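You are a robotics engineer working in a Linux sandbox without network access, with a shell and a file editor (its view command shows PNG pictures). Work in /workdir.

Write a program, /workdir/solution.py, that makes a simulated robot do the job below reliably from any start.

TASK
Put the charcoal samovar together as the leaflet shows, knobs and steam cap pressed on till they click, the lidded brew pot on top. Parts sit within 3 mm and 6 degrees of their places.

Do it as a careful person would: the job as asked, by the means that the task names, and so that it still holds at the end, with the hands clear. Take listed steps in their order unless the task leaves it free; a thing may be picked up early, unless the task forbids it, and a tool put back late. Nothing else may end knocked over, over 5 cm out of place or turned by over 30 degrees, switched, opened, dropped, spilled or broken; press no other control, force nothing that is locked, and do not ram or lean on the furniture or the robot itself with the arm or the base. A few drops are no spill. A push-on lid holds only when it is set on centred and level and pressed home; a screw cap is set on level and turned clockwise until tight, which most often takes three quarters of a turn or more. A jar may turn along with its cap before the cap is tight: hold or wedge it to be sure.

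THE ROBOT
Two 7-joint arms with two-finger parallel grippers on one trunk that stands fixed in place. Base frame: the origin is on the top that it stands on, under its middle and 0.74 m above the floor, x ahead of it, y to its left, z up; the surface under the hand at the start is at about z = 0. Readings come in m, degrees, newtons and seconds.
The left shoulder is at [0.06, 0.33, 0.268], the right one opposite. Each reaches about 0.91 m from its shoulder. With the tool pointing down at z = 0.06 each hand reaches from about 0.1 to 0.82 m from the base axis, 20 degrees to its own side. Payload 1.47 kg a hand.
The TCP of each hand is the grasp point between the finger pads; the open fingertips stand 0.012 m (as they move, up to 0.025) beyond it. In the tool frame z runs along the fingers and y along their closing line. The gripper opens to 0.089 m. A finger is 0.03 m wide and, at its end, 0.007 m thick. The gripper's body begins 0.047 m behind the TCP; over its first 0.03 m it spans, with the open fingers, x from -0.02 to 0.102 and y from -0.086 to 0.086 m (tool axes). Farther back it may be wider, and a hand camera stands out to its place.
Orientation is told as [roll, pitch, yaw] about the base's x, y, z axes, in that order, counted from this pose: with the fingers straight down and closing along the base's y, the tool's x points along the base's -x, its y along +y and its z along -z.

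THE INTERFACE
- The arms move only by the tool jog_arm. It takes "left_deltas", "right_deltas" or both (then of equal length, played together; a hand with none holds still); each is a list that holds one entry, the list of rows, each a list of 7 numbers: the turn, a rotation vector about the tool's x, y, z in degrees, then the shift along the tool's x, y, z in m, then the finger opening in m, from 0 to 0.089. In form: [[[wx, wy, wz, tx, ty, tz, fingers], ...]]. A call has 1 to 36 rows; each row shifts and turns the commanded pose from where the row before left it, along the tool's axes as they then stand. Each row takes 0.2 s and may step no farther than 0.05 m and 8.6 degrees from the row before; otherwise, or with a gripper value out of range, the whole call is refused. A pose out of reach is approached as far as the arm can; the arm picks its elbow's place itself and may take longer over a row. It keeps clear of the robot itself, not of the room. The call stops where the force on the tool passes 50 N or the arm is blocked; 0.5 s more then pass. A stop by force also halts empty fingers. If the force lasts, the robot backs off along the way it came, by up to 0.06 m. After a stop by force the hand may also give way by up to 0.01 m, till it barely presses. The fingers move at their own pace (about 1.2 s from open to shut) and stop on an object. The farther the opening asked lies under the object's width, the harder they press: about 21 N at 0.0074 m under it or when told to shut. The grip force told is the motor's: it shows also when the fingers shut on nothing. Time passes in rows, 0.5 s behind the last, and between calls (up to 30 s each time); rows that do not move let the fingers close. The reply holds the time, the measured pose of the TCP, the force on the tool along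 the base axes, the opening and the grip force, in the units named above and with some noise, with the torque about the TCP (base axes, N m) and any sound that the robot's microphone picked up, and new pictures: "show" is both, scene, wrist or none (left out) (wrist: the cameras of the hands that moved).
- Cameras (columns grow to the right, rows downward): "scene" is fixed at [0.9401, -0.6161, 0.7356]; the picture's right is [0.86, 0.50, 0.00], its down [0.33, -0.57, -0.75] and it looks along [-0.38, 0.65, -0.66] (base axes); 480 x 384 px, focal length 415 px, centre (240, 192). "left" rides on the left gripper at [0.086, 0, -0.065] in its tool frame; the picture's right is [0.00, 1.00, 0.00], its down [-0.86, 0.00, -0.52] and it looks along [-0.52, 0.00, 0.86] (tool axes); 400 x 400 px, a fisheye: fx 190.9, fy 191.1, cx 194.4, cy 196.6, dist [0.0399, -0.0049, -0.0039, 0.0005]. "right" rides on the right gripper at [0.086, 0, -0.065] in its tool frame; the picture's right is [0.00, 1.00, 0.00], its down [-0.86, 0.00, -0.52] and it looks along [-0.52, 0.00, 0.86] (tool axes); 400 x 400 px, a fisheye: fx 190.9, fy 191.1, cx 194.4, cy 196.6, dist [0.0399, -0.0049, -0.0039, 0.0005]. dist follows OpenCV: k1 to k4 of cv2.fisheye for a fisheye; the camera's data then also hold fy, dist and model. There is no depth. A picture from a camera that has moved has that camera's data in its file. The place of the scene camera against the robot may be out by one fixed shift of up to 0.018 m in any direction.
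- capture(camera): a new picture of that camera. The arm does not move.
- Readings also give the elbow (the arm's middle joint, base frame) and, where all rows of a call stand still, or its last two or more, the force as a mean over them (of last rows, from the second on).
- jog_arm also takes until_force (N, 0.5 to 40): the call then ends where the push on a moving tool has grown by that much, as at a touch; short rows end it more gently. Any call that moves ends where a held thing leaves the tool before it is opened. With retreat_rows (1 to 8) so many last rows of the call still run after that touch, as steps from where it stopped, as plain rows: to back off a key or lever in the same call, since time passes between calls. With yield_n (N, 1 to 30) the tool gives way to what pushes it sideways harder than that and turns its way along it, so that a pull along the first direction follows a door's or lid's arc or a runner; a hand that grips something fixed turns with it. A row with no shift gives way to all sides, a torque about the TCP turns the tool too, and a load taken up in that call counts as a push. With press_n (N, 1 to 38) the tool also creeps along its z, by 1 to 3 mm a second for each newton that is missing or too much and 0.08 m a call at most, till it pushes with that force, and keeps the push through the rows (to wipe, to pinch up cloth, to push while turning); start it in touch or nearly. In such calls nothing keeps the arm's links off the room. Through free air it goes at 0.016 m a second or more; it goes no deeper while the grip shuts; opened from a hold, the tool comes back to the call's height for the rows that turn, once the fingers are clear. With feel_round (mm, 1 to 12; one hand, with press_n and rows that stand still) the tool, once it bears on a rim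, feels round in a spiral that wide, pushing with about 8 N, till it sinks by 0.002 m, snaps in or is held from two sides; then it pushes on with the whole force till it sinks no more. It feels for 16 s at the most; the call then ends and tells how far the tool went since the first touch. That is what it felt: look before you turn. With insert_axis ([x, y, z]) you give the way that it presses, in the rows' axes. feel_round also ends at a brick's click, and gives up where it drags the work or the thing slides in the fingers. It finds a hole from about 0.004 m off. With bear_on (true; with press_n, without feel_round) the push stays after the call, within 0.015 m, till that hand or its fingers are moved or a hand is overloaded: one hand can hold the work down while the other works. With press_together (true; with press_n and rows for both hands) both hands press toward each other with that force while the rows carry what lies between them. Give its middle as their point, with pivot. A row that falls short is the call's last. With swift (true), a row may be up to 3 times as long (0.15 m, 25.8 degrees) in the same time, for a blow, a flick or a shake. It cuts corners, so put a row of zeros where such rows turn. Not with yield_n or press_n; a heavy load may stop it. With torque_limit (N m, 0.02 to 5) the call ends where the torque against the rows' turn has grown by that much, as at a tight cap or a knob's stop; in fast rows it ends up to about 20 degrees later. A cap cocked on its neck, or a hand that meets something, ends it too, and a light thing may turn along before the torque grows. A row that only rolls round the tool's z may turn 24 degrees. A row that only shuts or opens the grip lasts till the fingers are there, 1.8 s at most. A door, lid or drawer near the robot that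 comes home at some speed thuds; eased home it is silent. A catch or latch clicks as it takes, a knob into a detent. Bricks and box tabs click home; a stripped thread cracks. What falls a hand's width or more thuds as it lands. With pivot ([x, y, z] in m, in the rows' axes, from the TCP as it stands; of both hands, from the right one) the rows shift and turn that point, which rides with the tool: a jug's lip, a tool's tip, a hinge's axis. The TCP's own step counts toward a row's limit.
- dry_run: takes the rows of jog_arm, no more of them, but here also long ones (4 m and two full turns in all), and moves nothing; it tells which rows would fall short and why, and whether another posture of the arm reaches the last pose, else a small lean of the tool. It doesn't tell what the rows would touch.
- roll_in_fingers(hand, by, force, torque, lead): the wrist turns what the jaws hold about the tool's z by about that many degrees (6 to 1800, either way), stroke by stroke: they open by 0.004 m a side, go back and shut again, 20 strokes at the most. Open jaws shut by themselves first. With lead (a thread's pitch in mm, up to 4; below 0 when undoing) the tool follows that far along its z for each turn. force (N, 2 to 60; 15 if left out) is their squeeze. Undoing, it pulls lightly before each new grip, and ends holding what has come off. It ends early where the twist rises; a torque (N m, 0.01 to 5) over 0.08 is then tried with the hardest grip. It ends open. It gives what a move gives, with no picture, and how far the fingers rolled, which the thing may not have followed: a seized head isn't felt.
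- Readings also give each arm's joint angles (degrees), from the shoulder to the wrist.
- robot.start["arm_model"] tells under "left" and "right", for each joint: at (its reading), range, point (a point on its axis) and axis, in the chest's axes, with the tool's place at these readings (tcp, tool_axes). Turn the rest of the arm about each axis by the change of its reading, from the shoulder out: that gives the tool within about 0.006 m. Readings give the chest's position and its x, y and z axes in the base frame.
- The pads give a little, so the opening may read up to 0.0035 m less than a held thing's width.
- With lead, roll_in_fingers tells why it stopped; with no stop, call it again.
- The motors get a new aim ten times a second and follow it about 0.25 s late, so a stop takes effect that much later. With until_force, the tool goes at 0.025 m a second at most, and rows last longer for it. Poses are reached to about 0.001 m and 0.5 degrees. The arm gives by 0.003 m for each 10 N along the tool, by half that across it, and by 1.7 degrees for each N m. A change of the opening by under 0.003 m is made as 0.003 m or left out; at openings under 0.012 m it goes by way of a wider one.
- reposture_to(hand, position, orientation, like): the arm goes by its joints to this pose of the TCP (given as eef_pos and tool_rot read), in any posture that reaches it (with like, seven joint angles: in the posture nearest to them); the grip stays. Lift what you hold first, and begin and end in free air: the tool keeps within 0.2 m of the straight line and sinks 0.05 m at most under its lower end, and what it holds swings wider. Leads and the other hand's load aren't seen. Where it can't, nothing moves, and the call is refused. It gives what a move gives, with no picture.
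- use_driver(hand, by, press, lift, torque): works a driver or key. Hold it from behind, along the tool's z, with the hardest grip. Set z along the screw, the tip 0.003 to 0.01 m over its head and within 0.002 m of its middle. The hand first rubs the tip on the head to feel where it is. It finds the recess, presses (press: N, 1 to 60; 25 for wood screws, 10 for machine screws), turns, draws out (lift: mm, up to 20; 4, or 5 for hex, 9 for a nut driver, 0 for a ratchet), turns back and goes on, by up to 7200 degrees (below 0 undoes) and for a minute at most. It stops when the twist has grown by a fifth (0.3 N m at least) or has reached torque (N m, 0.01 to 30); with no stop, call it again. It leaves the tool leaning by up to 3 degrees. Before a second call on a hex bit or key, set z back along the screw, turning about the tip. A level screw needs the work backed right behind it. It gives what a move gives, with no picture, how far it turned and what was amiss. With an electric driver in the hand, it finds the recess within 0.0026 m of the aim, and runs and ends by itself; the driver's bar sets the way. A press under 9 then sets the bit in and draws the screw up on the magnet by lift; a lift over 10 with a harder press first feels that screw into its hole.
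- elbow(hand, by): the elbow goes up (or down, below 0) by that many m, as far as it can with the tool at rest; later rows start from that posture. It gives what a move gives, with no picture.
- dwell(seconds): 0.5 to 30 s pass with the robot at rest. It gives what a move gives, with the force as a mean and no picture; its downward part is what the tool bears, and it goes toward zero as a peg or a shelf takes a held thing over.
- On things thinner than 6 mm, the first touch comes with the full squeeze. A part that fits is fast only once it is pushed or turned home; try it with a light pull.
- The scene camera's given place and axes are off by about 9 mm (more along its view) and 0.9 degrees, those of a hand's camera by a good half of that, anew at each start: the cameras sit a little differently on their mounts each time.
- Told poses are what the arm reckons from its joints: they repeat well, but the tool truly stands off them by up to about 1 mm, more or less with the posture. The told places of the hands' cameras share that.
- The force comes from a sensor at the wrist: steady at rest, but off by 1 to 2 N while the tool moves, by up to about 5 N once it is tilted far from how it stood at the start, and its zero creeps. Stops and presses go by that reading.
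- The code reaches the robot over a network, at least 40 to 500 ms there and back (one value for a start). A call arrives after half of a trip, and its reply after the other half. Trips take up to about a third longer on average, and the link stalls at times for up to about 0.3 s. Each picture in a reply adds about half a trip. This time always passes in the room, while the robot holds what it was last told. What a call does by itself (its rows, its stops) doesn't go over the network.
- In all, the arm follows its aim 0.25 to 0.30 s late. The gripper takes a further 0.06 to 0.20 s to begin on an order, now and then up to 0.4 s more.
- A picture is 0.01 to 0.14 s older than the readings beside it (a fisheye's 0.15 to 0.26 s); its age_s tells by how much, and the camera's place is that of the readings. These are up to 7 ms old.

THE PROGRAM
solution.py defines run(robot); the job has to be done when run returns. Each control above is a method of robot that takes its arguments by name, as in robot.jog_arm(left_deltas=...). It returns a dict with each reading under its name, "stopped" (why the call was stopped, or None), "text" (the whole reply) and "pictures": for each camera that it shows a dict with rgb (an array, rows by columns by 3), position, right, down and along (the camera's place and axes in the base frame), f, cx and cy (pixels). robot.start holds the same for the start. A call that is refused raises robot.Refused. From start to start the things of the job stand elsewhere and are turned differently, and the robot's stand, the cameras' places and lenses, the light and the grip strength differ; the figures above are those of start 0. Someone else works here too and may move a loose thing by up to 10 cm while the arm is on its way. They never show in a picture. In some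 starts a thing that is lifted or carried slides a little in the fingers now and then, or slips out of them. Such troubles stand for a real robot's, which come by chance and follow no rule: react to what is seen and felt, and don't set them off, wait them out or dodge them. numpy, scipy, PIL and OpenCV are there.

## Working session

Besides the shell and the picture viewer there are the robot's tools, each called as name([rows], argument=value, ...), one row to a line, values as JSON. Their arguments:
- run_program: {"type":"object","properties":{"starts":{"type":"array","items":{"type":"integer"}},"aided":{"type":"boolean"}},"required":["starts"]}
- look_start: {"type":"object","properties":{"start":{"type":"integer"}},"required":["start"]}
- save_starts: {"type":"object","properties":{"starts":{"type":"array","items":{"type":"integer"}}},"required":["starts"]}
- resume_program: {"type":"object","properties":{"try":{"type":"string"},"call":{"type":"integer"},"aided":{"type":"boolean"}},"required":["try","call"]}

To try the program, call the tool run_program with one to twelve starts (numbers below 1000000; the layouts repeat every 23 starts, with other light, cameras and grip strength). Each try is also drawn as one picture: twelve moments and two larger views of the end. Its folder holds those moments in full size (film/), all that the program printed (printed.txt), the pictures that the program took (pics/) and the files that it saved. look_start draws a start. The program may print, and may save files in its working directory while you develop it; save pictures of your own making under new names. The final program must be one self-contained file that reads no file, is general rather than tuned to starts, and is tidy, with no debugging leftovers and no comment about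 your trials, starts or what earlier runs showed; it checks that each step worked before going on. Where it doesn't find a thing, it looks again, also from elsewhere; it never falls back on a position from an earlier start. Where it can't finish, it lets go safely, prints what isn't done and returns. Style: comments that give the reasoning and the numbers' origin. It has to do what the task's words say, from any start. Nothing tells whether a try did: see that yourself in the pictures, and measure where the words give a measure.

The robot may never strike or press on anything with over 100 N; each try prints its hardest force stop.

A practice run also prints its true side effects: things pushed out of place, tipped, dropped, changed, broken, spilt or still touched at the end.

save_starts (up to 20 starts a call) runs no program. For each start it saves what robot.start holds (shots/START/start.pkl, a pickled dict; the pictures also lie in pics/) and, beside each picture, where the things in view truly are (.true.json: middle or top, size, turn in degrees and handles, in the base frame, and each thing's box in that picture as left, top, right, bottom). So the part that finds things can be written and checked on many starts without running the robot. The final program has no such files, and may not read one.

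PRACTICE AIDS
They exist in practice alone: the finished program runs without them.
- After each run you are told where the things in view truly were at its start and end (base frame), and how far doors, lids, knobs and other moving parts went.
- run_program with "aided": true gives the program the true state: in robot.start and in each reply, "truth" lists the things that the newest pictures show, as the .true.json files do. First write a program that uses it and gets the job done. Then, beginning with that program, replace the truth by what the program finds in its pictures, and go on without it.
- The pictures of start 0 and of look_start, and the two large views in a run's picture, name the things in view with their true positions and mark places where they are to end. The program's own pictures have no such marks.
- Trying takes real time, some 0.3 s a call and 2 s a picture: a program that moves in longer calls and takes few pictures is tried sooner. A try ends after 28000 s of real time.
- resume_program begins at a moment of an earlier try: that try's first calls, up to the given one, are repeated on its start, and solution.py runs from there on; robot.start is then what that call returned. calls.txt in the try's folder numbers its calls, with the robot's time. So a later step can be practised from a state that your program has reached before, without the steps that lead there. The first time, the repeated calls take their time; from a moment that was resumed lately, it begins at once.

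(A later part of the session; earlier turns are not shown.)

```bash
cd /workdir && cat src/70_job.py
```

```text
# ---------------------------------------------------------------- the job

# The leaflet's steps in their order. Each part has its place on a base (mm, in the base's frame), is free of the
# others when entry mm above it, and finds its way in from about play mm off.
Step = namedtuple('Step', 'kind base place entry play')
STEPS = [Step(kind, base, Pose(np.array(at) * MM, turn(X * 90 * (kind is GRIP))), entry * MM, play * MM)
         for kind, base, at, entry, play in [
             (GRIP, SAMOVAR, (88, 0, 125.6), 13, 2),
             (GRIP, SAMOVAR, (-88, 0, 125.6), 13, 2),
             (KEY, SAMOVAR, (0, -88, 72.5), 18, 2.5),
             (FLUE, SAMOVAR, (0, 0, 66.4), 15, 3),
             (LID, SAMOVAR, (0, 0, 143), 43, 3),
             (CAP, LID, (0, 40, 13.5), 8, 1.5),
             (KNOB, LID, (40, 0, 14), 7.5, 1.5),
             (KNOB, LID, (-40, 0, 14), 7.5, 1.5),
             (CROWN, LID, (0, 0, 32), 11, 2.5),
             (POT, CROWN, (0, 0, 24), 10, 2.5),
             (POT_LID, POT, (0, 0, 45), 7, 2)]]
PRESSED = CAP, KNOB
SEARCH_ORDER = LID, FLUE, POT, CROWN, POT_LID, KEY, GRIP, KNOB, CAP  # large and plain ones first

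SEEN = 0.35  # a thing that is there has about 0.6 of its edges borne out, one that is not about 0.2
TOUCH = 3    # N, just over the noise of the force reading while the tool moves
BUMP = 7     # N, on ways that should be free
REGRASP = 1  # the cost of having to put a part down and take it anew


class Job:
    """Finds the things, and takes the steps one by one, each till it is seen or felt to have worked."""

    def __init__(self, robot):
        self.link, self.scene = Link(robot), Scene()
        self.arms = [Arm(self.link, name) for name in ('left', 'right')]
        self.done, self.shaken = {}, False  # the part of each step that is done; if there was trouble since their check
        self.surveys = self.detours = self.doubts = 0

    @property
    def open_steps(self):
        return [step for step in STEPS if step not in self.done]

    def seat_of(self, step):
        base = next(thing for thing in [self.scene.samovar] + self.scene.placed if thing.kind is step.base)
        return base.pose @ step.place

    # ------------------------------------------------------------ getting about

    def go(self, arm, goal, opening):
        up, down, joints = plan_route(self.scene, arm, goal, opening)
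        if arm.off(up) > 1.5:
            arm.move(up, 0.015 if arm.load else 0.03)
        if not arm.load:
            arm.set_opening(opening)
        arm.swing_to(down, joints)
        arm.creep(goal, 0.01, BUMP)

    def park(self, arms):
        for arm in arms:
            if not arm.parked:
                self.go(arm, arm.berth, WIDE)

    def travel(self, arm, goal, opening=WIDE):
        """Only one arm is over the table at a time."""
        self.park([other for other in self.arms if other is not arm])
        self.go(arm, goal, opening)

    # ------------------------------------------------------------ looking

    def look_at(self, target, distance, count, elevations, subject=None, arms=None):
        """Pictures of the target from several sides, by an empty hand: best the one that is out, else the nearer."""
        arms = sorted((arm for arm in arms or self.arms if not arm.load),
                      key=lambda arm: np.linalg.norm(arm.chain.shoulder - target) + 0.1 * arm.parked)
        for arm in arms:
            poses = viewpoints(self.scene, arm, target, distance, count, elevations, subject)
            if len(poses) >= (2 if arm is arms[-1] else count):
                with suppress(NoWay):
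                    views = []
                    for pose in poses:
                        self.travel(arm, pose)
                        views.append(arm.look())
                    return views
        raise Trouble('no hand finds room to look from')

    def survey(self, arm):
        """Pictures of that arm's half of the table; each survey is taken from other places."""
        self.surveys += 1
        shift = 0.06 * heading(110 * self.surveys) * (self.surveys > 2)
        return self.look_at(np.array([0.52, arm.chain.side * 0.27, 0]) + shift, 0.325, 6, (63, 75), arms=[arm])

    def calibrate(self, arm):
        """Finds the samovar and corrects the mount of that hand's camera on it. Gives a survey by that hand."""
        for _ in range(3):
            arm.camera.mount = Pose()
            wide = self.survey(arm)
            body = find_standing(BODY, [Evidence(view, []) for view in wide], (0.3, -0.3), (0.8, 0.3), 0.02, [0])
            self.scene.samovar = self.scene.samovar or Thing(SAMOVAR, body.pose)
            self.scene.move_samovar(Pose(body.pose.p, self.scene.samovar.pose.R))
            near = self.look_at(body.pose.p + 0.11 * Z, 0.2, 5, (50, 75), self.scene.samovar, [arm])
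            samovar = find_samovar(SAMOVAR, near, [], body.pose.p, calibrate=True)
            samovar = fit(samovar, near + wide, [], level(0.003, 2), (4, 3, 2, 2, 1.5, 1.5), calibrate=True)
            in_each = all(support(samovar, [view], [])[0] > SEEN for view in near)
            if in_each and self.bears_out(samovar, near, []) > 0.45:
                self.scene.move_samovar(samovar.pose)
                return wide
        raise Trouble('the samovar is not found')

    def take_bearings(self):
        scene = self.scene
        views = [view for arm in self.arms for view in self.calibrate(arm)]
        scene.leaflet = find_leaflet([Evidence(view, scene.things()) for view in views], scene.things())
        self.find_the_rest(views)

    def find_the_rest(self, views):
        """The boards, and all parts that are not accounted for."""
        scene = self.scene
        known = scene.things(scene.fixtures, *scene.boards)
        evidence = [Evidence(view, known) for view in views]
        scene.boards = find_boards(evidence, known)
        scene.fixtures = find_fixtures(scene.boards, views, known + scene.boards)
        missing = Counter(step.kind for step in STEPS) - Counter(part.kind for part in scene.placed + scene.loose)
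        for kind in sorted(missing.elements(), key=SEARCH_ORDER.index):
            if part := find_part(kind, evidence, scene):
                scene.loose.append(part)
                for e in evidence:
                    e.explain(part)

    def review(self):
        """Finds the samovar anew, and all that lies on the table."""
        self.scene.loose = [part for part in self.scene.loose if part.aloft]
        views = [view for arm in self.arms for view in self.survey(arm)]
        self.refind_samovar()
        self.find_the_rest(views)

    @staticmethod
    def bears_out(samovar, views, others):
        """The support for the samovar's place and, by its fittings, for its turn; 1 if too little of it shows.
        The thin fittings blur more than the rest and get about 0.75 of its support."""
        parts = (samovar, others, 1), (Thing(FITTINGS, samovar.pose), others + [samovar], 0.75)
        shares = [(*support(thing, views, hiders), usual) for thing, hiders, usual in parts]
        return min([1] + [share / usual for share, length, usual in shares if length > 150])

    def track_samovar(self, views, others):
        """Follows small shifts of the samovar, which slides at a light push. Tells if it is still there."""
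        samovar = fit(self.scene.assembly, views, others, level(0.003, 2), (6, 4, 3, 2, 1.5))
        if self.bears_out(samovar, views, others) < SEEN:
            return False
        self.scene.move_samovar(samovar.pose)
        return True

    def refind_samovar(self):
        scene = self.scene
        for distance in (0.28, 0.34):
            views = self.look_at(scene.samovar.pose.p + Z * scene.top / 2, distance, 3, (58, 70), scene.samovar)
            others = scene.things(scene.samovar, *scene.placed)
            samovar = find_samovar(scene.whole, views, others, scene.samovar.pose.p)
            if self.bears_out(samovar, views, others) > SEEN:
                return scene.move_samovar(samovar.pose)
        raise Trouble('the samovar is not found again')

    def seek(self, kind, near, views, ruled_out):
        """A part of that kind that is not known yet: in these views, else on a new survey of the nearer half of the
        table, else of both. Till all is seen, a doubtful find does not count."""
        scene = self.scene
        arms = sorted(self.arms, key=lambda arm: np.linalg.norm(arm.chain.shoulder - near))
        for arm, least in zip([None] + arms, (0.8, 0.75, 0.4)):
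            views = views + self.survey(arm) if arm else views
            evidence = [Evidence(view, scene.things()) for view in views]
            if views and (part := find_part(kind, evidence, scene, ruled_out, least)):
                scene.loose.append(part)
                return part
        raise Trouble(f'the {kind.name} is not found')

    def locate(self, kind, near):
        """The loose part of that kind which is nearest to a place, as close pictures show it."""
        scene, ruled_out = self.scene, []
        known = [part for part in scene.loose if part.kind is kind]
        part = min(known, key=lambda p: np.linalg.norm(p.middle - near)) if known else self.seek(kind, near, [], [])
        while True:
            views = self.look_at(part.middle, 0.13 + kind.radius, 3, (58, 45, 72), part)
            found, value = examine(part, views, scene.things(part), scene.ground)
            # On its vent the cap hardly shows, brass on brass; there the pressing finger will tell.
            if value > SEEN or kind is CAP and np.linalg.norm(found.middle - kind.middle - near) < 0.003:
                part.pose = found.pose
                return part
            scene.loose.remove(part)
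            ruled_out.append(part.middle)
            if len(ruled_out) > 3:
                raise Surprise(f'the {kind.name} is not where it seemed to be')
            part = self.seek(kind, part.middle, views, ruled_out)

    def check_load(self, arm, view, lifted=True):
        held, share = find_load(arm.held, view, self.scene.things(), lifted)
        if share > 0.7 * SEEN:
            arm.load = Thing(held.kind, view.tool.inv @ held.pose)

    # ------------------------------------------------------------ taking and putting

    def take(self, part, plan):
        arm, grasp, others = plan.arm, plan.grasp, self.scene.things(part)
        tool = part.pose @ grasp.pose
        self.travel(arm, tool.shifted(-HOVER * tool.axis), plan.opening)
        view = arm.look()
        seen = fit(part, [view], others, level(0.0015, 2), (3, 2, 1.5))
        share, length = support(seen, [view], others)
        if length > 20 and share < 0.7 * SEEN:
            raise Trouble(f'the {part.kind.name} has moved')
        # One picture tells little of the distance, so only what lies across the line of sight is corrected.
        sight = unit(part.middle - view.pose.p)
        part.pose = seen.pose.shifted(at_height((part.middle - seen.middle) @ sight * sight, 0))
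        tool = part.pose @ grasp.pose
        arm.settle(tool.shifted(-HOVER * tool.axis), 1.5)
        try:
            arm.creep(tool, 0.005, 5)
            arm.settle(tool, 0.7)
            arm.set_opening(0)
            if abs(arm.width - grasp.width) > 0.0035:
                raise Trouble(f'the fingers did not close on the {part.kind.name} as they should')
        except Trouble:
            arm.let_go(plan.opening)
            raise
        # The pads have drawn the part to their middle; across them it is where it lay.
        load = grasp.pose.inv.shifted((tool.p - arm.pose.p) @ tool.R * (1, 0, 1))
        arm.load, arm.load_width, arm.taken_at = Thing(part.kind, load), arm.width, arm.pose
        self.scene.loose.remove(part)
        self.check_load(arm, arm.look(), lifted=False)
        arm.move(arm.pose.shifted(Z * LIFT), 0.008)

    def release(self, arm, opening):
        part = arm.held
        self.scene.loose.append(part)
        arm.let_go(opening)
        return part

    @staticmethod
    def aim(arm, destination, now=None):
        """The tool's pose and the opening for putting the load there, as it now sits in the fingers."""
        placing = destination.best(arm, arm.grasp, now=now)
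        if not placing:
            raise Trouble(f'the {arm.load.kind.name} cannot be put down the way it is held')
        return placing.pose @ arm.grasp.pose, placing.opening

    def put_aside(self, arm, destination):
        tool, _ = self.aim(arm, destination)
        self.travel(arm, tool.shifted(Z * (destination.rise + 0.01)))
        self.check_load(arm, arm.look())
        tool, opening = self.aim(arm, destination, arm.pose)
        arm.settle(tool.shifted(Z * destination.rise), 1.5)
        arm.move(tool.shifted(-Z * 0.008), 0.002, TOUCH)
        self.release(arm, opening)

    def shove(self, part):
        arm, tool, stroke = plan_shove(self.scene, self.arms, part)
        self.travel(arm, tool.shifted(-HOVER * tool.axis), 0)
        arm.creep(tool, 0.005, 5)
        arm.settle(tool, 0.7)
        arm.move(tool.shifted(stroke), 0.004, BUMP)
        part.pose = part.pose.shifted(unit(stroke) * max(span(arm.pose.p, tool.p) - 0.012, 0))
        arm.let_go(0)

    def line_up(self, arm, step):
        """Brings the load close over its seat, guided by pictures that show both. Gives the aim."""
        scene, tool = self.scene, None

        def aim(now):
            destination = onto(scene, arm.load, self.seat_of(step))
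            return *self.aim(arm, destination, now), destination.rise

        for _ in range(4):
            tool, _, rise = aim(tool)
            self.travel(arm, tool.shifted(Z * rise))
            view = arm.look()
            self.check_load(arm, view)
            if not self.track_samovar([view], [arm.held]):
                self.refind_samovar()
                continue
            tool = aim(tool)[0]
            arm.creep(tool.shifted(Z * rise), 0.01, BUMP)
            arm.creep(tool.shifted(Z * (step.entry + 0.006)), 0.004, TOUCH + 1)
            view = arm.look()
            self.check_load(arm, view)
            if self.track_samovar([view], [arm.held]):
                return aim(tool)[:2]
        raise Trouble(f'the {step.kind.name} could not be lined up')

    def feel_in(self, arm, tool, step):
        """Lowers the load till it is home, with the tool at that pose. Where it lands on a rim, it hops round
        the aim: feeling sideways would drag the samovar along. 8 N is the most that does not slide a part, and bends
        the arm by up to 5 mm. A part that has clicked is not lifted again, as it would take the lid along."""
        hops = [ring * step.play * heading(yaw + 30 * ring) for ring in (1, 2) for yaw in range(0, 360, 60)]
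        for hop in [0 * X] + hops:
            over = tool.shifted(hop + Z * (step.entry + 0.004))
            if hop.any():
                arm.move(Pose(at_height(arm.pose.p, over.p[2]), over.R), 0.005)
            arm.settle(over, 0.4)
            for force in (TOUCH, 8, 8):
                arm.move(tool.shifted(hop - Z * 0.008), 0.002, force)
                gap = arm.pose.p[2] - tool.p[2]
                if gap < -0.006:
                    raise Trouble(f'the {step.kind.name} met no seat')
                if gap < 0.0025:
                    return
                if gap > step.entry - 0.003 and not self.link.clicked:
                    break
            if self.link.clicked:
                return
        raise Trouble(f'the {step.kind.name} does not go in')

    def sits(self, part, step):
        """The task allows 3 mm and 6 degrees, and the lid only 4.3 degrees, which shift its pins by 3 mm; the rest is
        for the error of the measurement. A part that is still to be pressed home only has to be on its pin."""
        shift, tilt = difference(part, self.seat_of(step))
        if step.kind in PRESSED:
            return shift < (0.005 if tilt < 20 else 0.003)
        return shift < 0.0025 and tilt < (3.3 if step.kind is LID else 4.5)

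    def confirm(self, part, step):
        scene, kind = self.scene, step.kind
        views = self.look_at(part.middle, 0.13 + kind.radius, 2 + (kind is LID), (45, 58, 35), part)
        if not self.track_samovar(views, [part]):
            self.refind_samovar()
        others = scene.things(part)
        found = fit(Thing(kind, self.seat_of(step)), views, others, loose(0.002, 3), (5, 4, 3, 2, 1.5))
        if kind is LID:
            found = fit(with_pins_found(found, views, others), views, others, loose(0.001, 2), (2, 1.5))
        if support(found, views, others)[0] < SEEN or not self.sits(found, step):
            raise Trouble(f'the {kind.name} does not sit right')
        part.pose = found.pose

    def press(self, part, step):
        """A part slides in the fingers long before it clicks, so it is pressed with the shut fingertips. Such a fit
        may take about 35 N; the robot stops by itself at 50."""
        part.pose = self.seat_of(step)
        arm, tool = plan_press(self.scene, self.arms, part)
        self.travel(arm, tool.shifted(Z * 0.015), 0)
        arm.settle(tool.shifted(Z * 0.015), 0.7)
        felt = arm.move(tool.shifted(-Z * 0.005), 0.002, TOUCH) and arm.pose.p[2] > tool.p[2] - 0.003
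        if felt and not self.link.clicked:
            arm.press_down(42)
        arm.move(tool.shifted(Z * 0.02), 0.005)
        if not (felt or self.link.clicked):
            self.scene.loose.remove(part)
            raise Trouble(f'the {part.kind.name} is not felt on its seat')

    # ------------------------------------------------------------ one step

    def best_move(self, part, seat, detours=True):
        """The cost of the best move that takes the part to its seat or to where it is better to take, its plan, and
        that resting place. A detour that does not right the part is judged together with the move after it, and grows
        dearer with each one made, lest the part be carried round for ever."""
        scene, best = self.scene, (np.inf, None, None)
        ready = part.kind in (GRIP, KEY) or not part.tipped
        if plan := ready and plan_move(scene, self.arms, part, onto(scene, part, seat)):
            best = plan.cost, plan, None
        for rest, rights_it in resting_places(scene, self.arms, part, seat.p) if best[0] > 2 * REGRASP else ():
            if plan := (rights_it or detours) and plan_move(scene, self.arms, part, rest, best[0] - REGRASP):
                cost = plan.cost + REGRASP
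                if not rights_it:
                    lying, part.pose = part.pose, plan.placing.pose
                    cost += min(self.best_move(part, seat, False)[0], 20) + self.detours
                    part.pose = lying
                best = min(best, (cost, plan, rest), key=lambda move: move[0])
        return best

    def choose(self, part, step):
        """What to move, how, and where to unless it is the seat: the part, or else a neighbour that is in the way."""
        scene, seat = self.scene, self.seat_of(step)
        _, plan, rest = self.best_move(part, seat)
        if plan:
            return part, plan, rest
        for other in [other for other in scene.loose if other is not part and span(other.middle, part.middle) < 0.13]:
            scene.loose.remove(other)
            in_the_way = self.best_move(part, seat)[1]
            scene.loose.append(other)
            if in_the_way:
                other = self.locate(other.kind, other.middle)
                for rest, _ in resting_places(scene, self.arms, other, seat.p):
                    if plan := plan_move(scene, self.arms, other, rest):
                        return other, plan, rest
        return part, None, None

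    def book(self, part, step):
        """A seated part is level at its seat's height. Sight errs as much as the hand, so the part counts as halfway
        between where it was seen and where it belongs; that also keeps errors from adding up in the stack."""
        seat = self.seat_of(step)
        yaw = (bearing(seat.R.T @ part.pose.R[:, 0]) + 90) % 180 - 90 if step.kind.period else 0
        part.pose = Pose(at_height((part.middle + seat.p) / 2, seat.p[2]), turn(Z * yaw / 2) @ seat.R)
        self.scene.loose.remove(part)
        self.done[step] = part
        self.scene.set_placed(list(self.done.values()))

    def check_over(self):
        """A fall or a bump may unseat what nothing holds down: the grips, the key and the top of the stack.
        Each of these steps is open again till its part is seen to sit."""
        done = [step for step in STEPS if step in self.done]
        for step in done:
            if step.kind in (GRIP, KEY) or step is done[-1] and step.kind not in PRESSED:
                part = self.done.pop(step)
                self.scene.set_placed(list(self.done.values()))
                self.scene.loose.append(part)
                self.confirm(part, step)
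                self.book(part, step)
        self.shaken = False

    def advance(self, step):
        """Moves one part: to its place if that can be done, else so that it can be done next."""
        part = self.locate(step.kind, self.seat_of(step).p)
        if self.shaken and not part.aloft:
            self.check_over()
        if not self.sits(part, step):
            part, plan, destination = self.choose(part, step)
            if not plan:
                return self.shove(part)
            self.take(part, plan)
            if destination:
                self.detours += 1
                return self.put_aside(plan.arm, destination)
            tool, opening = self.line_up(plan.arm, step)
            self.feel_in(plan.arm, tool, step)
            part = self.release(plan.arm, opening)
            if step.kind not in PRESSED:
                self.confirm(part, step)
        if step.kind in PRESSED and not self.link.clicked:
            self.press(part, step)
            if not self.link.clicked:
                print(f'The {step.kind.name} was pressed hard, but no click was heard.')
        self.book(part, step)
        self.link.clicked, self.detours, self.doubts = False, 0, 0

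    def free_hands(self):
        """A part that was lost is first looked for under the hand: in its seat, on the samovar or on the table.
        One that is still held is put down on a board, or failing that where it was taken."""
        scene = self.scene
        for arm in self.arms:
            if arm.load and not arm.gripping:
                part, seat, arm.load = arm.held, self.seat_of(self.open_steps[0]), None
                over_body = span(part.cloud, scene.samovar.pose.p).min() < 0.052
                fall = max((part.cloud[:, 2] - (scene.top if over_body else scene.ground(part.cloud))).min(), 0)
                part.pose = seat if span(part.middle, seat.p) < 0.015 else part.pose.shifted(-Z * fall)
                scene.loose.append(part)
            if arm.load:
                places = resting_places(scene, [arm], arm.held, scene.samovar.pose.p)
                if destination := next((place for place, _ in places if place.best(arm, arm.grasp)), None):
                    self.put_aside(arm, destination)
                else:
                    self.travel(arm, arm.taken_at.shifted(Z * LIFT))
                    arm.move(arm.taken_at, 0.002, TOUCH)
                    self.release(arm, min(arm.load_width + 0.01, WIDE))

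    def work(self):
        """Goes on with the first open step till none is left and all is seen to sit. After a surprise, and after every
        third other trouble, the whole table is looked over."""
        tries = Counter()
        while tries[step := next(iter(self.open_steps), None)] < 30:
            tries[step] += 1
            try:
                self.free_hands()
                if self.doubts >= 3:
                    self.doubts = 0
                    self.review()
                if not step:
                    return self.check_over()
                self.advance(step)
            except Trouble as trouble:
                print(f'Trying again: {trouble}.')
                self.doubts += 3 if isinstance(trouble, Surprise) else 1
                self.shaken, self.detours = True, 0
        raise Trouble('too many tries')


def run(robot):
    job = Job(robot)
    try:
        job.take_bearings()
        job.work()
    except Trouble as trouble:
        print(f'Giving up: {trouble}. Not in place:', ', '.join(step.kind.name for step in job.open_steps) or 'nothing')
    try:
        job.free_hands()
        job.park(job.arms)
    except Trouble as trouble:
        print(f'The hands are not clear: {trouble}.')
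```

```bash
cd /workdir && cat src/50_arm.py src/55_scene.py src/20_hand.py
```

```text
# ---------------------------------------------------------------- the arms

DOWN = np.diag([-1.0, 1.0, -1.0])  # the tool's axes at roll = pitch = yaw = 0


class Trouble(Exception):
    """A step did not go as it should."""


class Surprise(Trouble):
    """The things do not lie as they are believed to."""


class NoWay(Trouble):
    """An arm cannot get to a pose without passing too close to something."""


class Chain:
    """Kinematics of one arm, from the joint axes that the robot tells."""

    def __init__(self, model, chest):
        self.at = np.array(model['at'])
        self.points = chest(model['point'])
        self.axes = unit(np.array(model['axis'])) @ chest.R.T
        u, _, vt = np.linalg.svd(np.array(model['tool_axes']).T)
        self.tool = chest @ Pose(model['tcp'], u @ vt)
        self.shoulder = self.points[0]
        self.side = np.sign(self.shoulder[1])

    def forward(self, joints):
        """The tool's pose, and a point and the direction of each joint axis."""
        R, p, points, axes = np.eye(3), np.zeros(3), [], []
        for point, axis, change in zip(self.points, self.axes, joints - self.at):
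            points.append(R @ point + p)
            axes.append(R @ axis)
            R = R @ turn(axis * change)
            p = points[-1] - R @ point
        return Pose(p, R) @ self.tool, np.array(points), np.array(axes)

    def solve(self, pose):
        """Joint angles for the pose with the elbow straight up (third joint at 0), or None."""
        wrist = pose.p - 0.247 * pose.axis - self.shoulder
        if np.linalg.norm(wrist) > 0.72:  # the links from the shoulder to the wrist, laid end to end
            return None
        yaw = bearing((swing(pose.axis, -Z) @ pose.R @ DOWN)[:, 0])
        joints = np.array([-self.side * bearing(wrist), 20, 0, 100, 0, 60,
                           self.side * ((yaw - bearing(wrist)) % 360 - 180)])
        used = [0, 1, 3, 4, 5, 6]
        for _ in range(12):
            tool, points, axes = self.forward(joints)
            error = np.concatenate([pose.p - tool.p, 0.3 * cv2.Rodrigues(pose.R @ tool.R.T)[0].ravel()])
            if np.linalg.norm(error) < 0.0005:
                joints[6] = (joints[6] + 180) % 360 - 180
                return joints
            slope = np.hstack([np.cross(axes, tool.p - points), 0.3 * axes])[used]
            step = np.degrees(np.linalg.solve(slope @ slope.T + 2e-5 * np.eye(6), slope @ error))
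            joints[used] += step * min(1, 25 / np.abs(step).max())
        return None


class Link:
    """The robot, its newest readings, and whether it has heard a click."""

    def __init__(self, robot):
        self.robot, self.reading, self.clicked = robot, robot.start, False

    def call(self, tool, **arguments):
        """Tells why the call was stopped, or None."""
        try:
            self.reading = getattr(self.robot, tool)(**arguments)
        except self.robot.Refused as refusal:
            raise Trouble(f'{tool} was refused: {refusal}') from refusal
        self.clicked |= any(sound in str(self.reading.get('heard')) for sound in ('snap', 'click'))
        return self.reading['stopped']


class Arm:
    """One hand, its camera and the moves that it can make. load is the held part, in the tool frame."""

    def __init__(self, link, name):
        self.link, self.name, self.camera = link, name, Camera()
        start = link.reading
        self.chain = Chain(start['arm_model'][name], Pose(start['chest position'], np.array(start['chest axes']).T))
        self.opening, self.load, self.load_width, self.taken_at = WIDE, None, 0, None
        # The hand waits leaning outward: out of the way, yet with the arm straight ahead, its shoulder off the leaflet.
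        self.berth = Pose([0.32, self.chain.side * 0.48, 0.37], turn(X * 35 * self.chain.side) @ turn(Z * 180) @ DOWN)

    def read(self, key):
        return np.array(self.link.reading[f'{self.name}_{key}'])

    @property
    def pose(self):
        R = Rotation.from_euler('xyz', self.read('tool_rot'), degrees=True).as_matrix()
        return Pose(self.read('eef_pos'), R @ DOWN)

    @property
    def width(self):
        return float(self.read('grip_width'))

    @property
    def gripping(self):
        """The pads give by up to 3.5 mm; fingers that have closed farther have lost the part."""
        return self.width > self.load_width - 0.0035

    @property
    def parked(self):
        return np.linalg.norm(self.pose.p - self.berth.p) < 0.02

    @property
    def held(self):
        """The load in the base frame."""
        return Thing(self.load.kind, self.pose @ self.load.pose)

    @property
    def grasp(self):
        return Grasp(self.load.pose.inv, round(self.load_width, 4), 0)

    def look(self):
        picture = self.link.robot.capture(camera=self.name)['pictures'][self.name]
        return View(picture, self.camera, self.pose, self.width)

    def jog(self, steps, **options):
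        """Play rows of turn and shift with the present opening; tells why they were stopped, or None."""
        rows = [[*map(float, step), float(self.opening)] for step in steps]
        return self.link.call('jog_arm', **{f'{self.name}_deltas': [rows]}, **options)

    def set_opening(self, opening):
        """A row that only moves the fingers lasts till they are there."""
        if opening != self.opening:
            self.opening = opening
            self.jog([np.zeros(6)])

    def check(self, stopped, goal):
        """A move must end at its goal with the load in the hand; one that is out of reach ends without a word."""
        if self.load and not self.gripping:
            raise Trouble(f'the {self.load.kind.name} slipped out of the fingers')
        if stopped:
            raise Surprise(f'the {self.name} arm was stopped: {stopped}')
        if goal and np.linalg.norm(self.pose.p - goal.p) > 0.005:
            raise Trouble(f'the {self.name} arm fell short')

    def move(self, goal, step=0.03, touch=None):
        """Go straight to the goal, a step (m) a row. With touch, stop at that force (N), and tell if it came."""
        start = self.pose
        twist, shift = turn_of(start.R.T @ goal.R), goal.p - start.p
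        n = int(max(np.linalg.norm(shift) / step, np.linalg.norm(twist) / 5)) + 1
        steps = [np.r_[twist / n, shift / n @ start.R @ turn(twist * k / n)] for k in range(n)] + [np.zeros(6)]
        for first in range(0, n, 35):
            stopped = self.jog(steps[first:first + 35 + (first + 35 >= n)], **{'until_force': touch} if touch else {})
            touched = bool(touch and stopped and 'as was asked' in stopped)
            self.check(not touched and stopped, not touched and first + 35 >= n and goal)
            if touched:
                return True
        return False

    def off(self, goal):
        """How far the tool is from the goal, in mm or degrees, whichever is more."""
        return max(np.linalg.norm(self.pose.p - goal.p) / MM, np.linalg.norm(turn_of(self.pose.R.T @ goal.R)))

    def creep(self, goal, step, force):
        """Go a way that should be free, and back off if it is not."""
        start = self.pose
        if self.off(goal) > 1.5 and self.move(goal, step, force):
            self.move(self.pose.shifted(0.01 * unit(start.p - goal.p)))
            raise Surprise(f'the {self.name} hand met something on its way')

    def settle(self, goal, within):
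        """A move ends up to 1.7 mm off; a second and third bring the tool within half a millimetre."""
        for _ in range(3):
            if self.off(goal) > within:
                self.move(goal, 0.01)

    def press_down(self, force):
        """From a touch, push straight down till something clicks or that force is reached, and ease off again.
        The arm gives by 0.3 to 0.6 mm a newton, and outward as well as up, which would tip the samovar: so it is
        led inward as it goes, and each step makes up for the drift and the sideways force of the last."""
        spot, zero = self.pose.p, self.read('ft_force')
        inward, gone, rest = unit(at_height(self.chain.shoulder - spot, 0)), np.zeros(3), [np.zeros(6)]
        for _ in range(20):
            push = self.read('ft_force') - zero
            if self.link.clicked or push[2] > force or spot[2] - self.pose.p[2] > 0.008:
                break
            step = np.clip((force - push[2]) * 0.3 * MM, 1.5 * MM, 4 * MM) * (0.3 * inward - Z)
            step += at_height(0.7 * (spot - self.pose.p) + 0.12 * MM * push, 0)
            gone += step
            if self.jog([np.r_[0, 0, 0, step @ self.pose.R]] + rest):
                return  # a stop has eased off already
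        self.jog([np.r_[0, 0, 0, -gone @ self.pose.R / 4]] * 4 + rest)

    def let_go(self, opening):
        """Open, and draw back along the fingers."""
        self.load = None
        self.set_opening(opening)
        self.move(self.pose.shifted(-HOVER * self.pose.axis), 0.008)

    def swing_to(self, goal, joints, splits=2):
        """Go by the joints. Unlike a jog, which lets the elbow wander sideways, this keeps it up.
        A swing that is refused for its wide arc is made in halves."""
        orientation = Rotation.from_matrix(goal.R @ DOWN).as_euler('xyz', degrees=True)
        try:
            stopped = self.link.call('reposture_to', hand=self.name, position=goal.p.tolist(),
                                     orientation=orientation.tolist(), like=joints.tolist())
        except Trouble:
            if not splits:
                raise
            halfway = (self.read('joint angles') + joints) / 2
            self.swing_to(self.chain.forward(halfway)[0], halfway, splits - 1)
            return self.swing_to(goal, joints, splits - 1)
        self.check(stopped, goal)
# ---------------------------------------------------------------- what is known of the table

class Scene:
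    """The things as they are believed to lie. Parts are loose, placed on the samovar, or in a hand and in no list."""

    def __init__(self):
        self.samovar = self.leaflet = self.fixtures = None
        self.boards, self.loose, self.placed = [], [], []
        self.whole = SAMOVAR

    def things(self, *but):
        known = [self.samovar, self.leaflet, self.fixtures, *self.boards, *self.loose, *self.placed]
        return [thing for thing in known if thing and thing not in but]

    @property
    def assembly(self):
        """The samovar and what is on it, as one thing."""
        return Thing(self.whole, self.samovar.pose)

    @property
    def top(self):
        return self.whole.high[2]

    def set_placed(self, parts):
        self.placed = parts
        pieces = [piece.moved(self.samovar.pose.inv @ part.pose) for part in parts for piece in part.kind.shape.pieces]
        self.whole = Kind(SAMOVAR.name, SAMOVAR.shape.pieces + pieces, 2, period=360)

    def move_samovar(self, pose):
        for part in self.placed:
            part.pose = pose @ self.samovar.pose.inv @ part.pose
        self.samovar.pose = pose

    def ground(self, points):
        """The height of the table or board under points."""
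        height = np.zeros(points.shape[:-1])
        for board in self.boards:
            local = abs(board.pose.inv(points))
            height[(local[..., 0] < BOARD_HALF[0] * MM) & (local[..., 1] < BOARD_HALF[1] * MM)] = BOARD_TOP * MM
        return height

    def floor(self, points):
        """How low a hand may go. Before the things are found, it stays over the samovar's 0.15 m and, near the
        robot, over the leaflet's 0.265 m. Later it keeps over the tea glasses that stand beyond the left board."""
        if not self.boards:
            return np.where(points[..., 0] < FIELD[0, 0] + 0.02, 0.275, 0.155)
        beyond = points[..., 1] > max(board.pose.p[1] for board in self.boards) + 0.26
        return np.where(beyond, 0.11, self.ground(points))

    def space(self, *but):
        return Space(self.things(*but), self.floor)


class Space:
    """The room that some things and the floor leave for a hand and its arm."""

    EASY = 0.008  # more room than this round the hand is no gain

    def __init__(self, things, floor):
        self.floor, self.strains = floor, {}
        self.points = np.asfortranarray(np.vstack([np.zeros((0, 3))] + [thing.cloud for thing in things]))
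        # The leaflet is found to within a centimetre or so, and a touch high up could tip it.
        self.slack = np.concatenate([[]] + [np.minimum(thing.cloud[:, 2] / 12, 0.015) * (thing.kind is LEAFLET)
                                            for thing in things])
        # What the arm's links could meet: a sample of all that is tall, and all of the leaflet's top edge.
        self.tall = np.union1d(np.flatnonzero(self.points[:, 2] > 0.08)[::5], np.flatnonzero(self.points[:, 2] > 0.26))

    def height(self, tool, hand, behind=1):
        """Of the hand's lowest corner over the floor; only corners behind that tool z count."""
        corners = tool(hand.corners[hand.corners[:, 2] < behind])
        return (corners[:, 2] - self.floor(corners)).min()

    def room(self, tool, hand, shifts=((0, 0, 0),), most=EASY):
        """The narrowest gap between the things and the hand at that pose, shifted in these ways."""
        shifts = np.array(shifts) @ tool.R
        local = tool.R.T @ (self.points.T - tool.p[:, None])

        def within(points, slack, low, high):
            outside = np.maximum(low[:, None] - points, points - high[:, None])
            return np.flatnonzero(np.maximum(np.maximum(*outside[:2]), outside[2]) < most + slack)

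        near = within(local, self.slack, hand.low + shifts.min(0), hand.high + shifts.max(0))
        local, slack = local[:, near], self.slack[near]
        for shift in shifts:
            if most > 0:
                near = within(local, slack, hand.low + shift, hand.high + shift)
                most = (hand.distance(local[:, near].T - shift) - slack[near]).min(initial=most)
        return most

    def link_room(self, chain, joints):
        """The narrowest gaps between the things and the arm's links, which are 55 mm in radius, and between them and
        the shoulder. That is a drum which reaches 14 cm inward, and swings against the leaflet's top corner as the arm
        turns outward. The first 15 cm of the upper arm bulge inward too; they come down that far only with the second
        joint beyond 52 degrees. These sizes are from the postures at which the arm touches the leaflet."""
        tall, slack = self.points[self.tall], self.slack[self.tall]
        _, points, axes = chain.forward(joints)

        def gap(a, b, radius):
            off = tall - a
            off -= np.clip(off @ (b - a) / ((b - a) @ (b - a)), 0, 1)[:, None] * (b - a)
            return (np.linalg.norm(off, axis=1) - slack - radius).min(initial=1)

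        inward = -np.sign(axes[1, 1]) * chain.side * axes[1]
        root, along = points[0] + 0.035 * inward, (tall - points[0]) @ inward
        bulge = max(gap(root, root + 0.15 * unit(points[2] - points[0]), 0.075), (52 - joints[1]) * 0.003)
        drum = np.maximum(np.linalg.norm(tall - points[0] - along[:, None] * inward, axis=1) - 0.056, along - 0.14)
        return min(bulge, *(gap(a, b, 0.055) for a, b in pairwise(points[[0, 2, 3, 4, 6]]))), drum.min(initial=1)

    def strain(self, arm, tool):
        """0 for an easy posture, growing towards the limits, inf beyond them. The limits keep off the stretched
        elbow, the straight wrist (where the arm flips), the ends of the joints' ranges, the things and the parked
        hand. A hand that leans sideways needs some of the last joint's range to rise. The shoulder can do no more
        than nudge the leaflet, so that is dear but no limit. Like poses share one answer."""
        key = arm.name, *np.round(tool.p / 0.01), *np.round(tool.R.ravel() / 0.03)
        if key not in self.strains:
            self.strains[key] = np.inf
            if (q := arm.chain.solve(tool)) is not None:
                links, shoulder = self.link_room(arm.chain, q)
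                margins = np.array([q[3] - 30, 172 - q[3], q[5] - 14, 150 - q[5], 110 - abs(q[4]), links / MM,
                                    168 - abs(q[6]) - abs(q[4]) / 2, 220 + arm.chain.side * tool.p[1] / MM])
                if margins.min() >= 0:
                    nudge = 1.5 * max(1 - shoulder / 0.012, 0) ** 2
                    self.strains[key] = (np.maximum(1 - margins / 25, 0) ** 2).sum() + nudge
        return self.strains[key]

    def access(self, tool, width, rise, clearances):
        """The cost of the narrow places for a hand that carries a part straight up or down by rise, and that
        comes or goes along its fingers, opened by one of the clearances; and the best opening.
        The camera and the gripper's body, less well measured than the fingers, keep 6 mm off the floor."""
        best = np.inf, None
        if self.height(tool, hand_at(width), behind=-0.04) < 0.006:
            return best
        carrying = self.room(tool, hand_at(width), np.arange(0, rise + MM, 0.0125)[:, None] * Z)
        for k, clearance in enumerate(clearances):
            opening = min(width + clearance, WIDE)
            room = self.room(tool, hand_at(opening), np.linspace(0, -HOVER, 4)[:, None] * tool.axis, carrying)
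            # Under 3 mm, the errors of sight and a slight slide in the fingers begin to add up to a touch.
            cost = (1 - room / self.EASY) ** 2 + 2 * max(1 - room / 0.003, 0) + 0.3 * k
            if room > 0.001 and cost < best[0]:
                best = cost, opening
            if room == carrying:
                break
        return best
# ---------------------------------------------------------------- the hand

WIDE = 0.089
LENS = Pose([0.086, 0, -0.065], turn(Y * -31.2) @ turn(Z * 90))  # the hand camera in the tool frame, as told


def tip_of(width):
    """How far the fingertips stand beyond the TCP; measured by touching the table at these openings."""
    return np.interp(width / MM, [0, 20, 30, 50, 70, 89], [24.2, 25, 24.8, 22.9, 18.8, 12.3]) * MM


def bar(start, end, half_thickness, half_depth, across):
    """A box (centre, axes, half sizes) that runs from start to end and is half_depth deep along across."""
    start, end = np.array(start, float), np.array(end, float)
    along = unit(end - start)
    return ((start + end) / 2, np.column_stack([along, across, np.cross(along, across)]),
            (np.linalg.norm(end - start) / 2, half_depth, half_thickness))


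class Hand:
    """The gripper, its camera and the wrist as boxes in the tool frame.
    The sizes (mm) were read off pictures that one hand took of the other. A load adds the box round it."""

    def __init__(self, width, load=None):
        gap, tip, swung = width / MM / 2, tip_of(width) / MM, (width / MM - 20) / 69
        knuckle = (55 + 24 * swung, -43 - 25 * swung)
        boxes = [bar((0, s * (gap + 3.7), tip), (0, s * (gap + 3.7), tip - 42), 3.7, 15.3, X) for s in (-1, 1)]
        for s in (-1, 1):
            root = (0, s * (gap + 10), tip - 44)
            boxes += [bar((0, s * (gap + 10), tip - 8), (0, s * (gap + 10), tip - 48), 5, 9, X),
                      bar(root, (0, s * (knuckle[0] + 4), knuckle[1] - 2), 9, 8, X),
                      bar((0, s * knuckle[0], knuckle[1] + 6), (0, s * 45, -88), 9, 7, X),
                      bar(root, (0, s * 19, -70), 8, 14, X)]
        boxes += [bar((2, 0, -46), (2, 0, -90), 52, 27, X), bar((0, 0, -90), (0, 0, -155), 49, 36, X),
                  bar((-45, 0, -79), (-45, 0, -121), 17, 14, X), bar((85, 0, -67), (101, 0, -95), 16, 16, Y),
                  bar((34, 0, -123), (88, 0, -87), 7, 8, Y), bar((0, 8, -155), (0, 8, -180), 47, 39, X),
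                  bar((0, 0, -180), (0, 0, -290), 42, 42, X)]
        if load:
            low, high = load.kind.low, load.kind.high
            boxes.append((load.pose((low + high) / 2) / MM, load.pose.R, (high - low) / 2 / MM))
        self.centres, self.axes, self.halves = (np.array(column, float) for column in zip(*boxes))
        self.centres *= MM
        self.halves *= MM
        self.stacked = self.axes.transpose(1, 0, 2).reshape(3, -1)
        self.offsets = np.einsum('bi,bij->bj', self.centres, self.axes)
        arms = np.array(list(product((-1, 1), repeat=3))) * self.halves[:, None]
        self.corners = (self.centres[:, None] + np.einsum('bij,bkj->bki', self.axes, arms)).reshape(-1, 3)
        self.low, self.high = self.corners.min(0), self.corners.max(0)

    def distance(self, points):
        """From each point to the nearest box."""
        local = self.stacked.T @ points.T - self.offsets.reshape(-1, 1)
        outside = np.maximum(np.abs(local) - self.halves.reshape(-1, 1), 0) ** 2
        return np.sqrt((outside[::3] + outside[1::3] + outside[2::3]).min(0))

    def cast(self, eye, rays, grow=0.0007):
        """Distance along each ray to the hand; the camera's own housing is left out for an eye at the lens."""
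        start = (eye @ self.stacked).reshape(-1, 3) - self.offsets
        slow = 1 / ((rays @ self.stacked).reshape(-1, *self.halves.shape) + 1e-15)
        middle, half = -start * slow, (self.halves + grow) * np.abs(slow)
        enter, leave = (middle - half).max(2), (middle + half).min(2)
        return np.where((enter < leave) & (enter > 0.025), enter, np.inf).min(1)


hand_at = cache(Hand)
```

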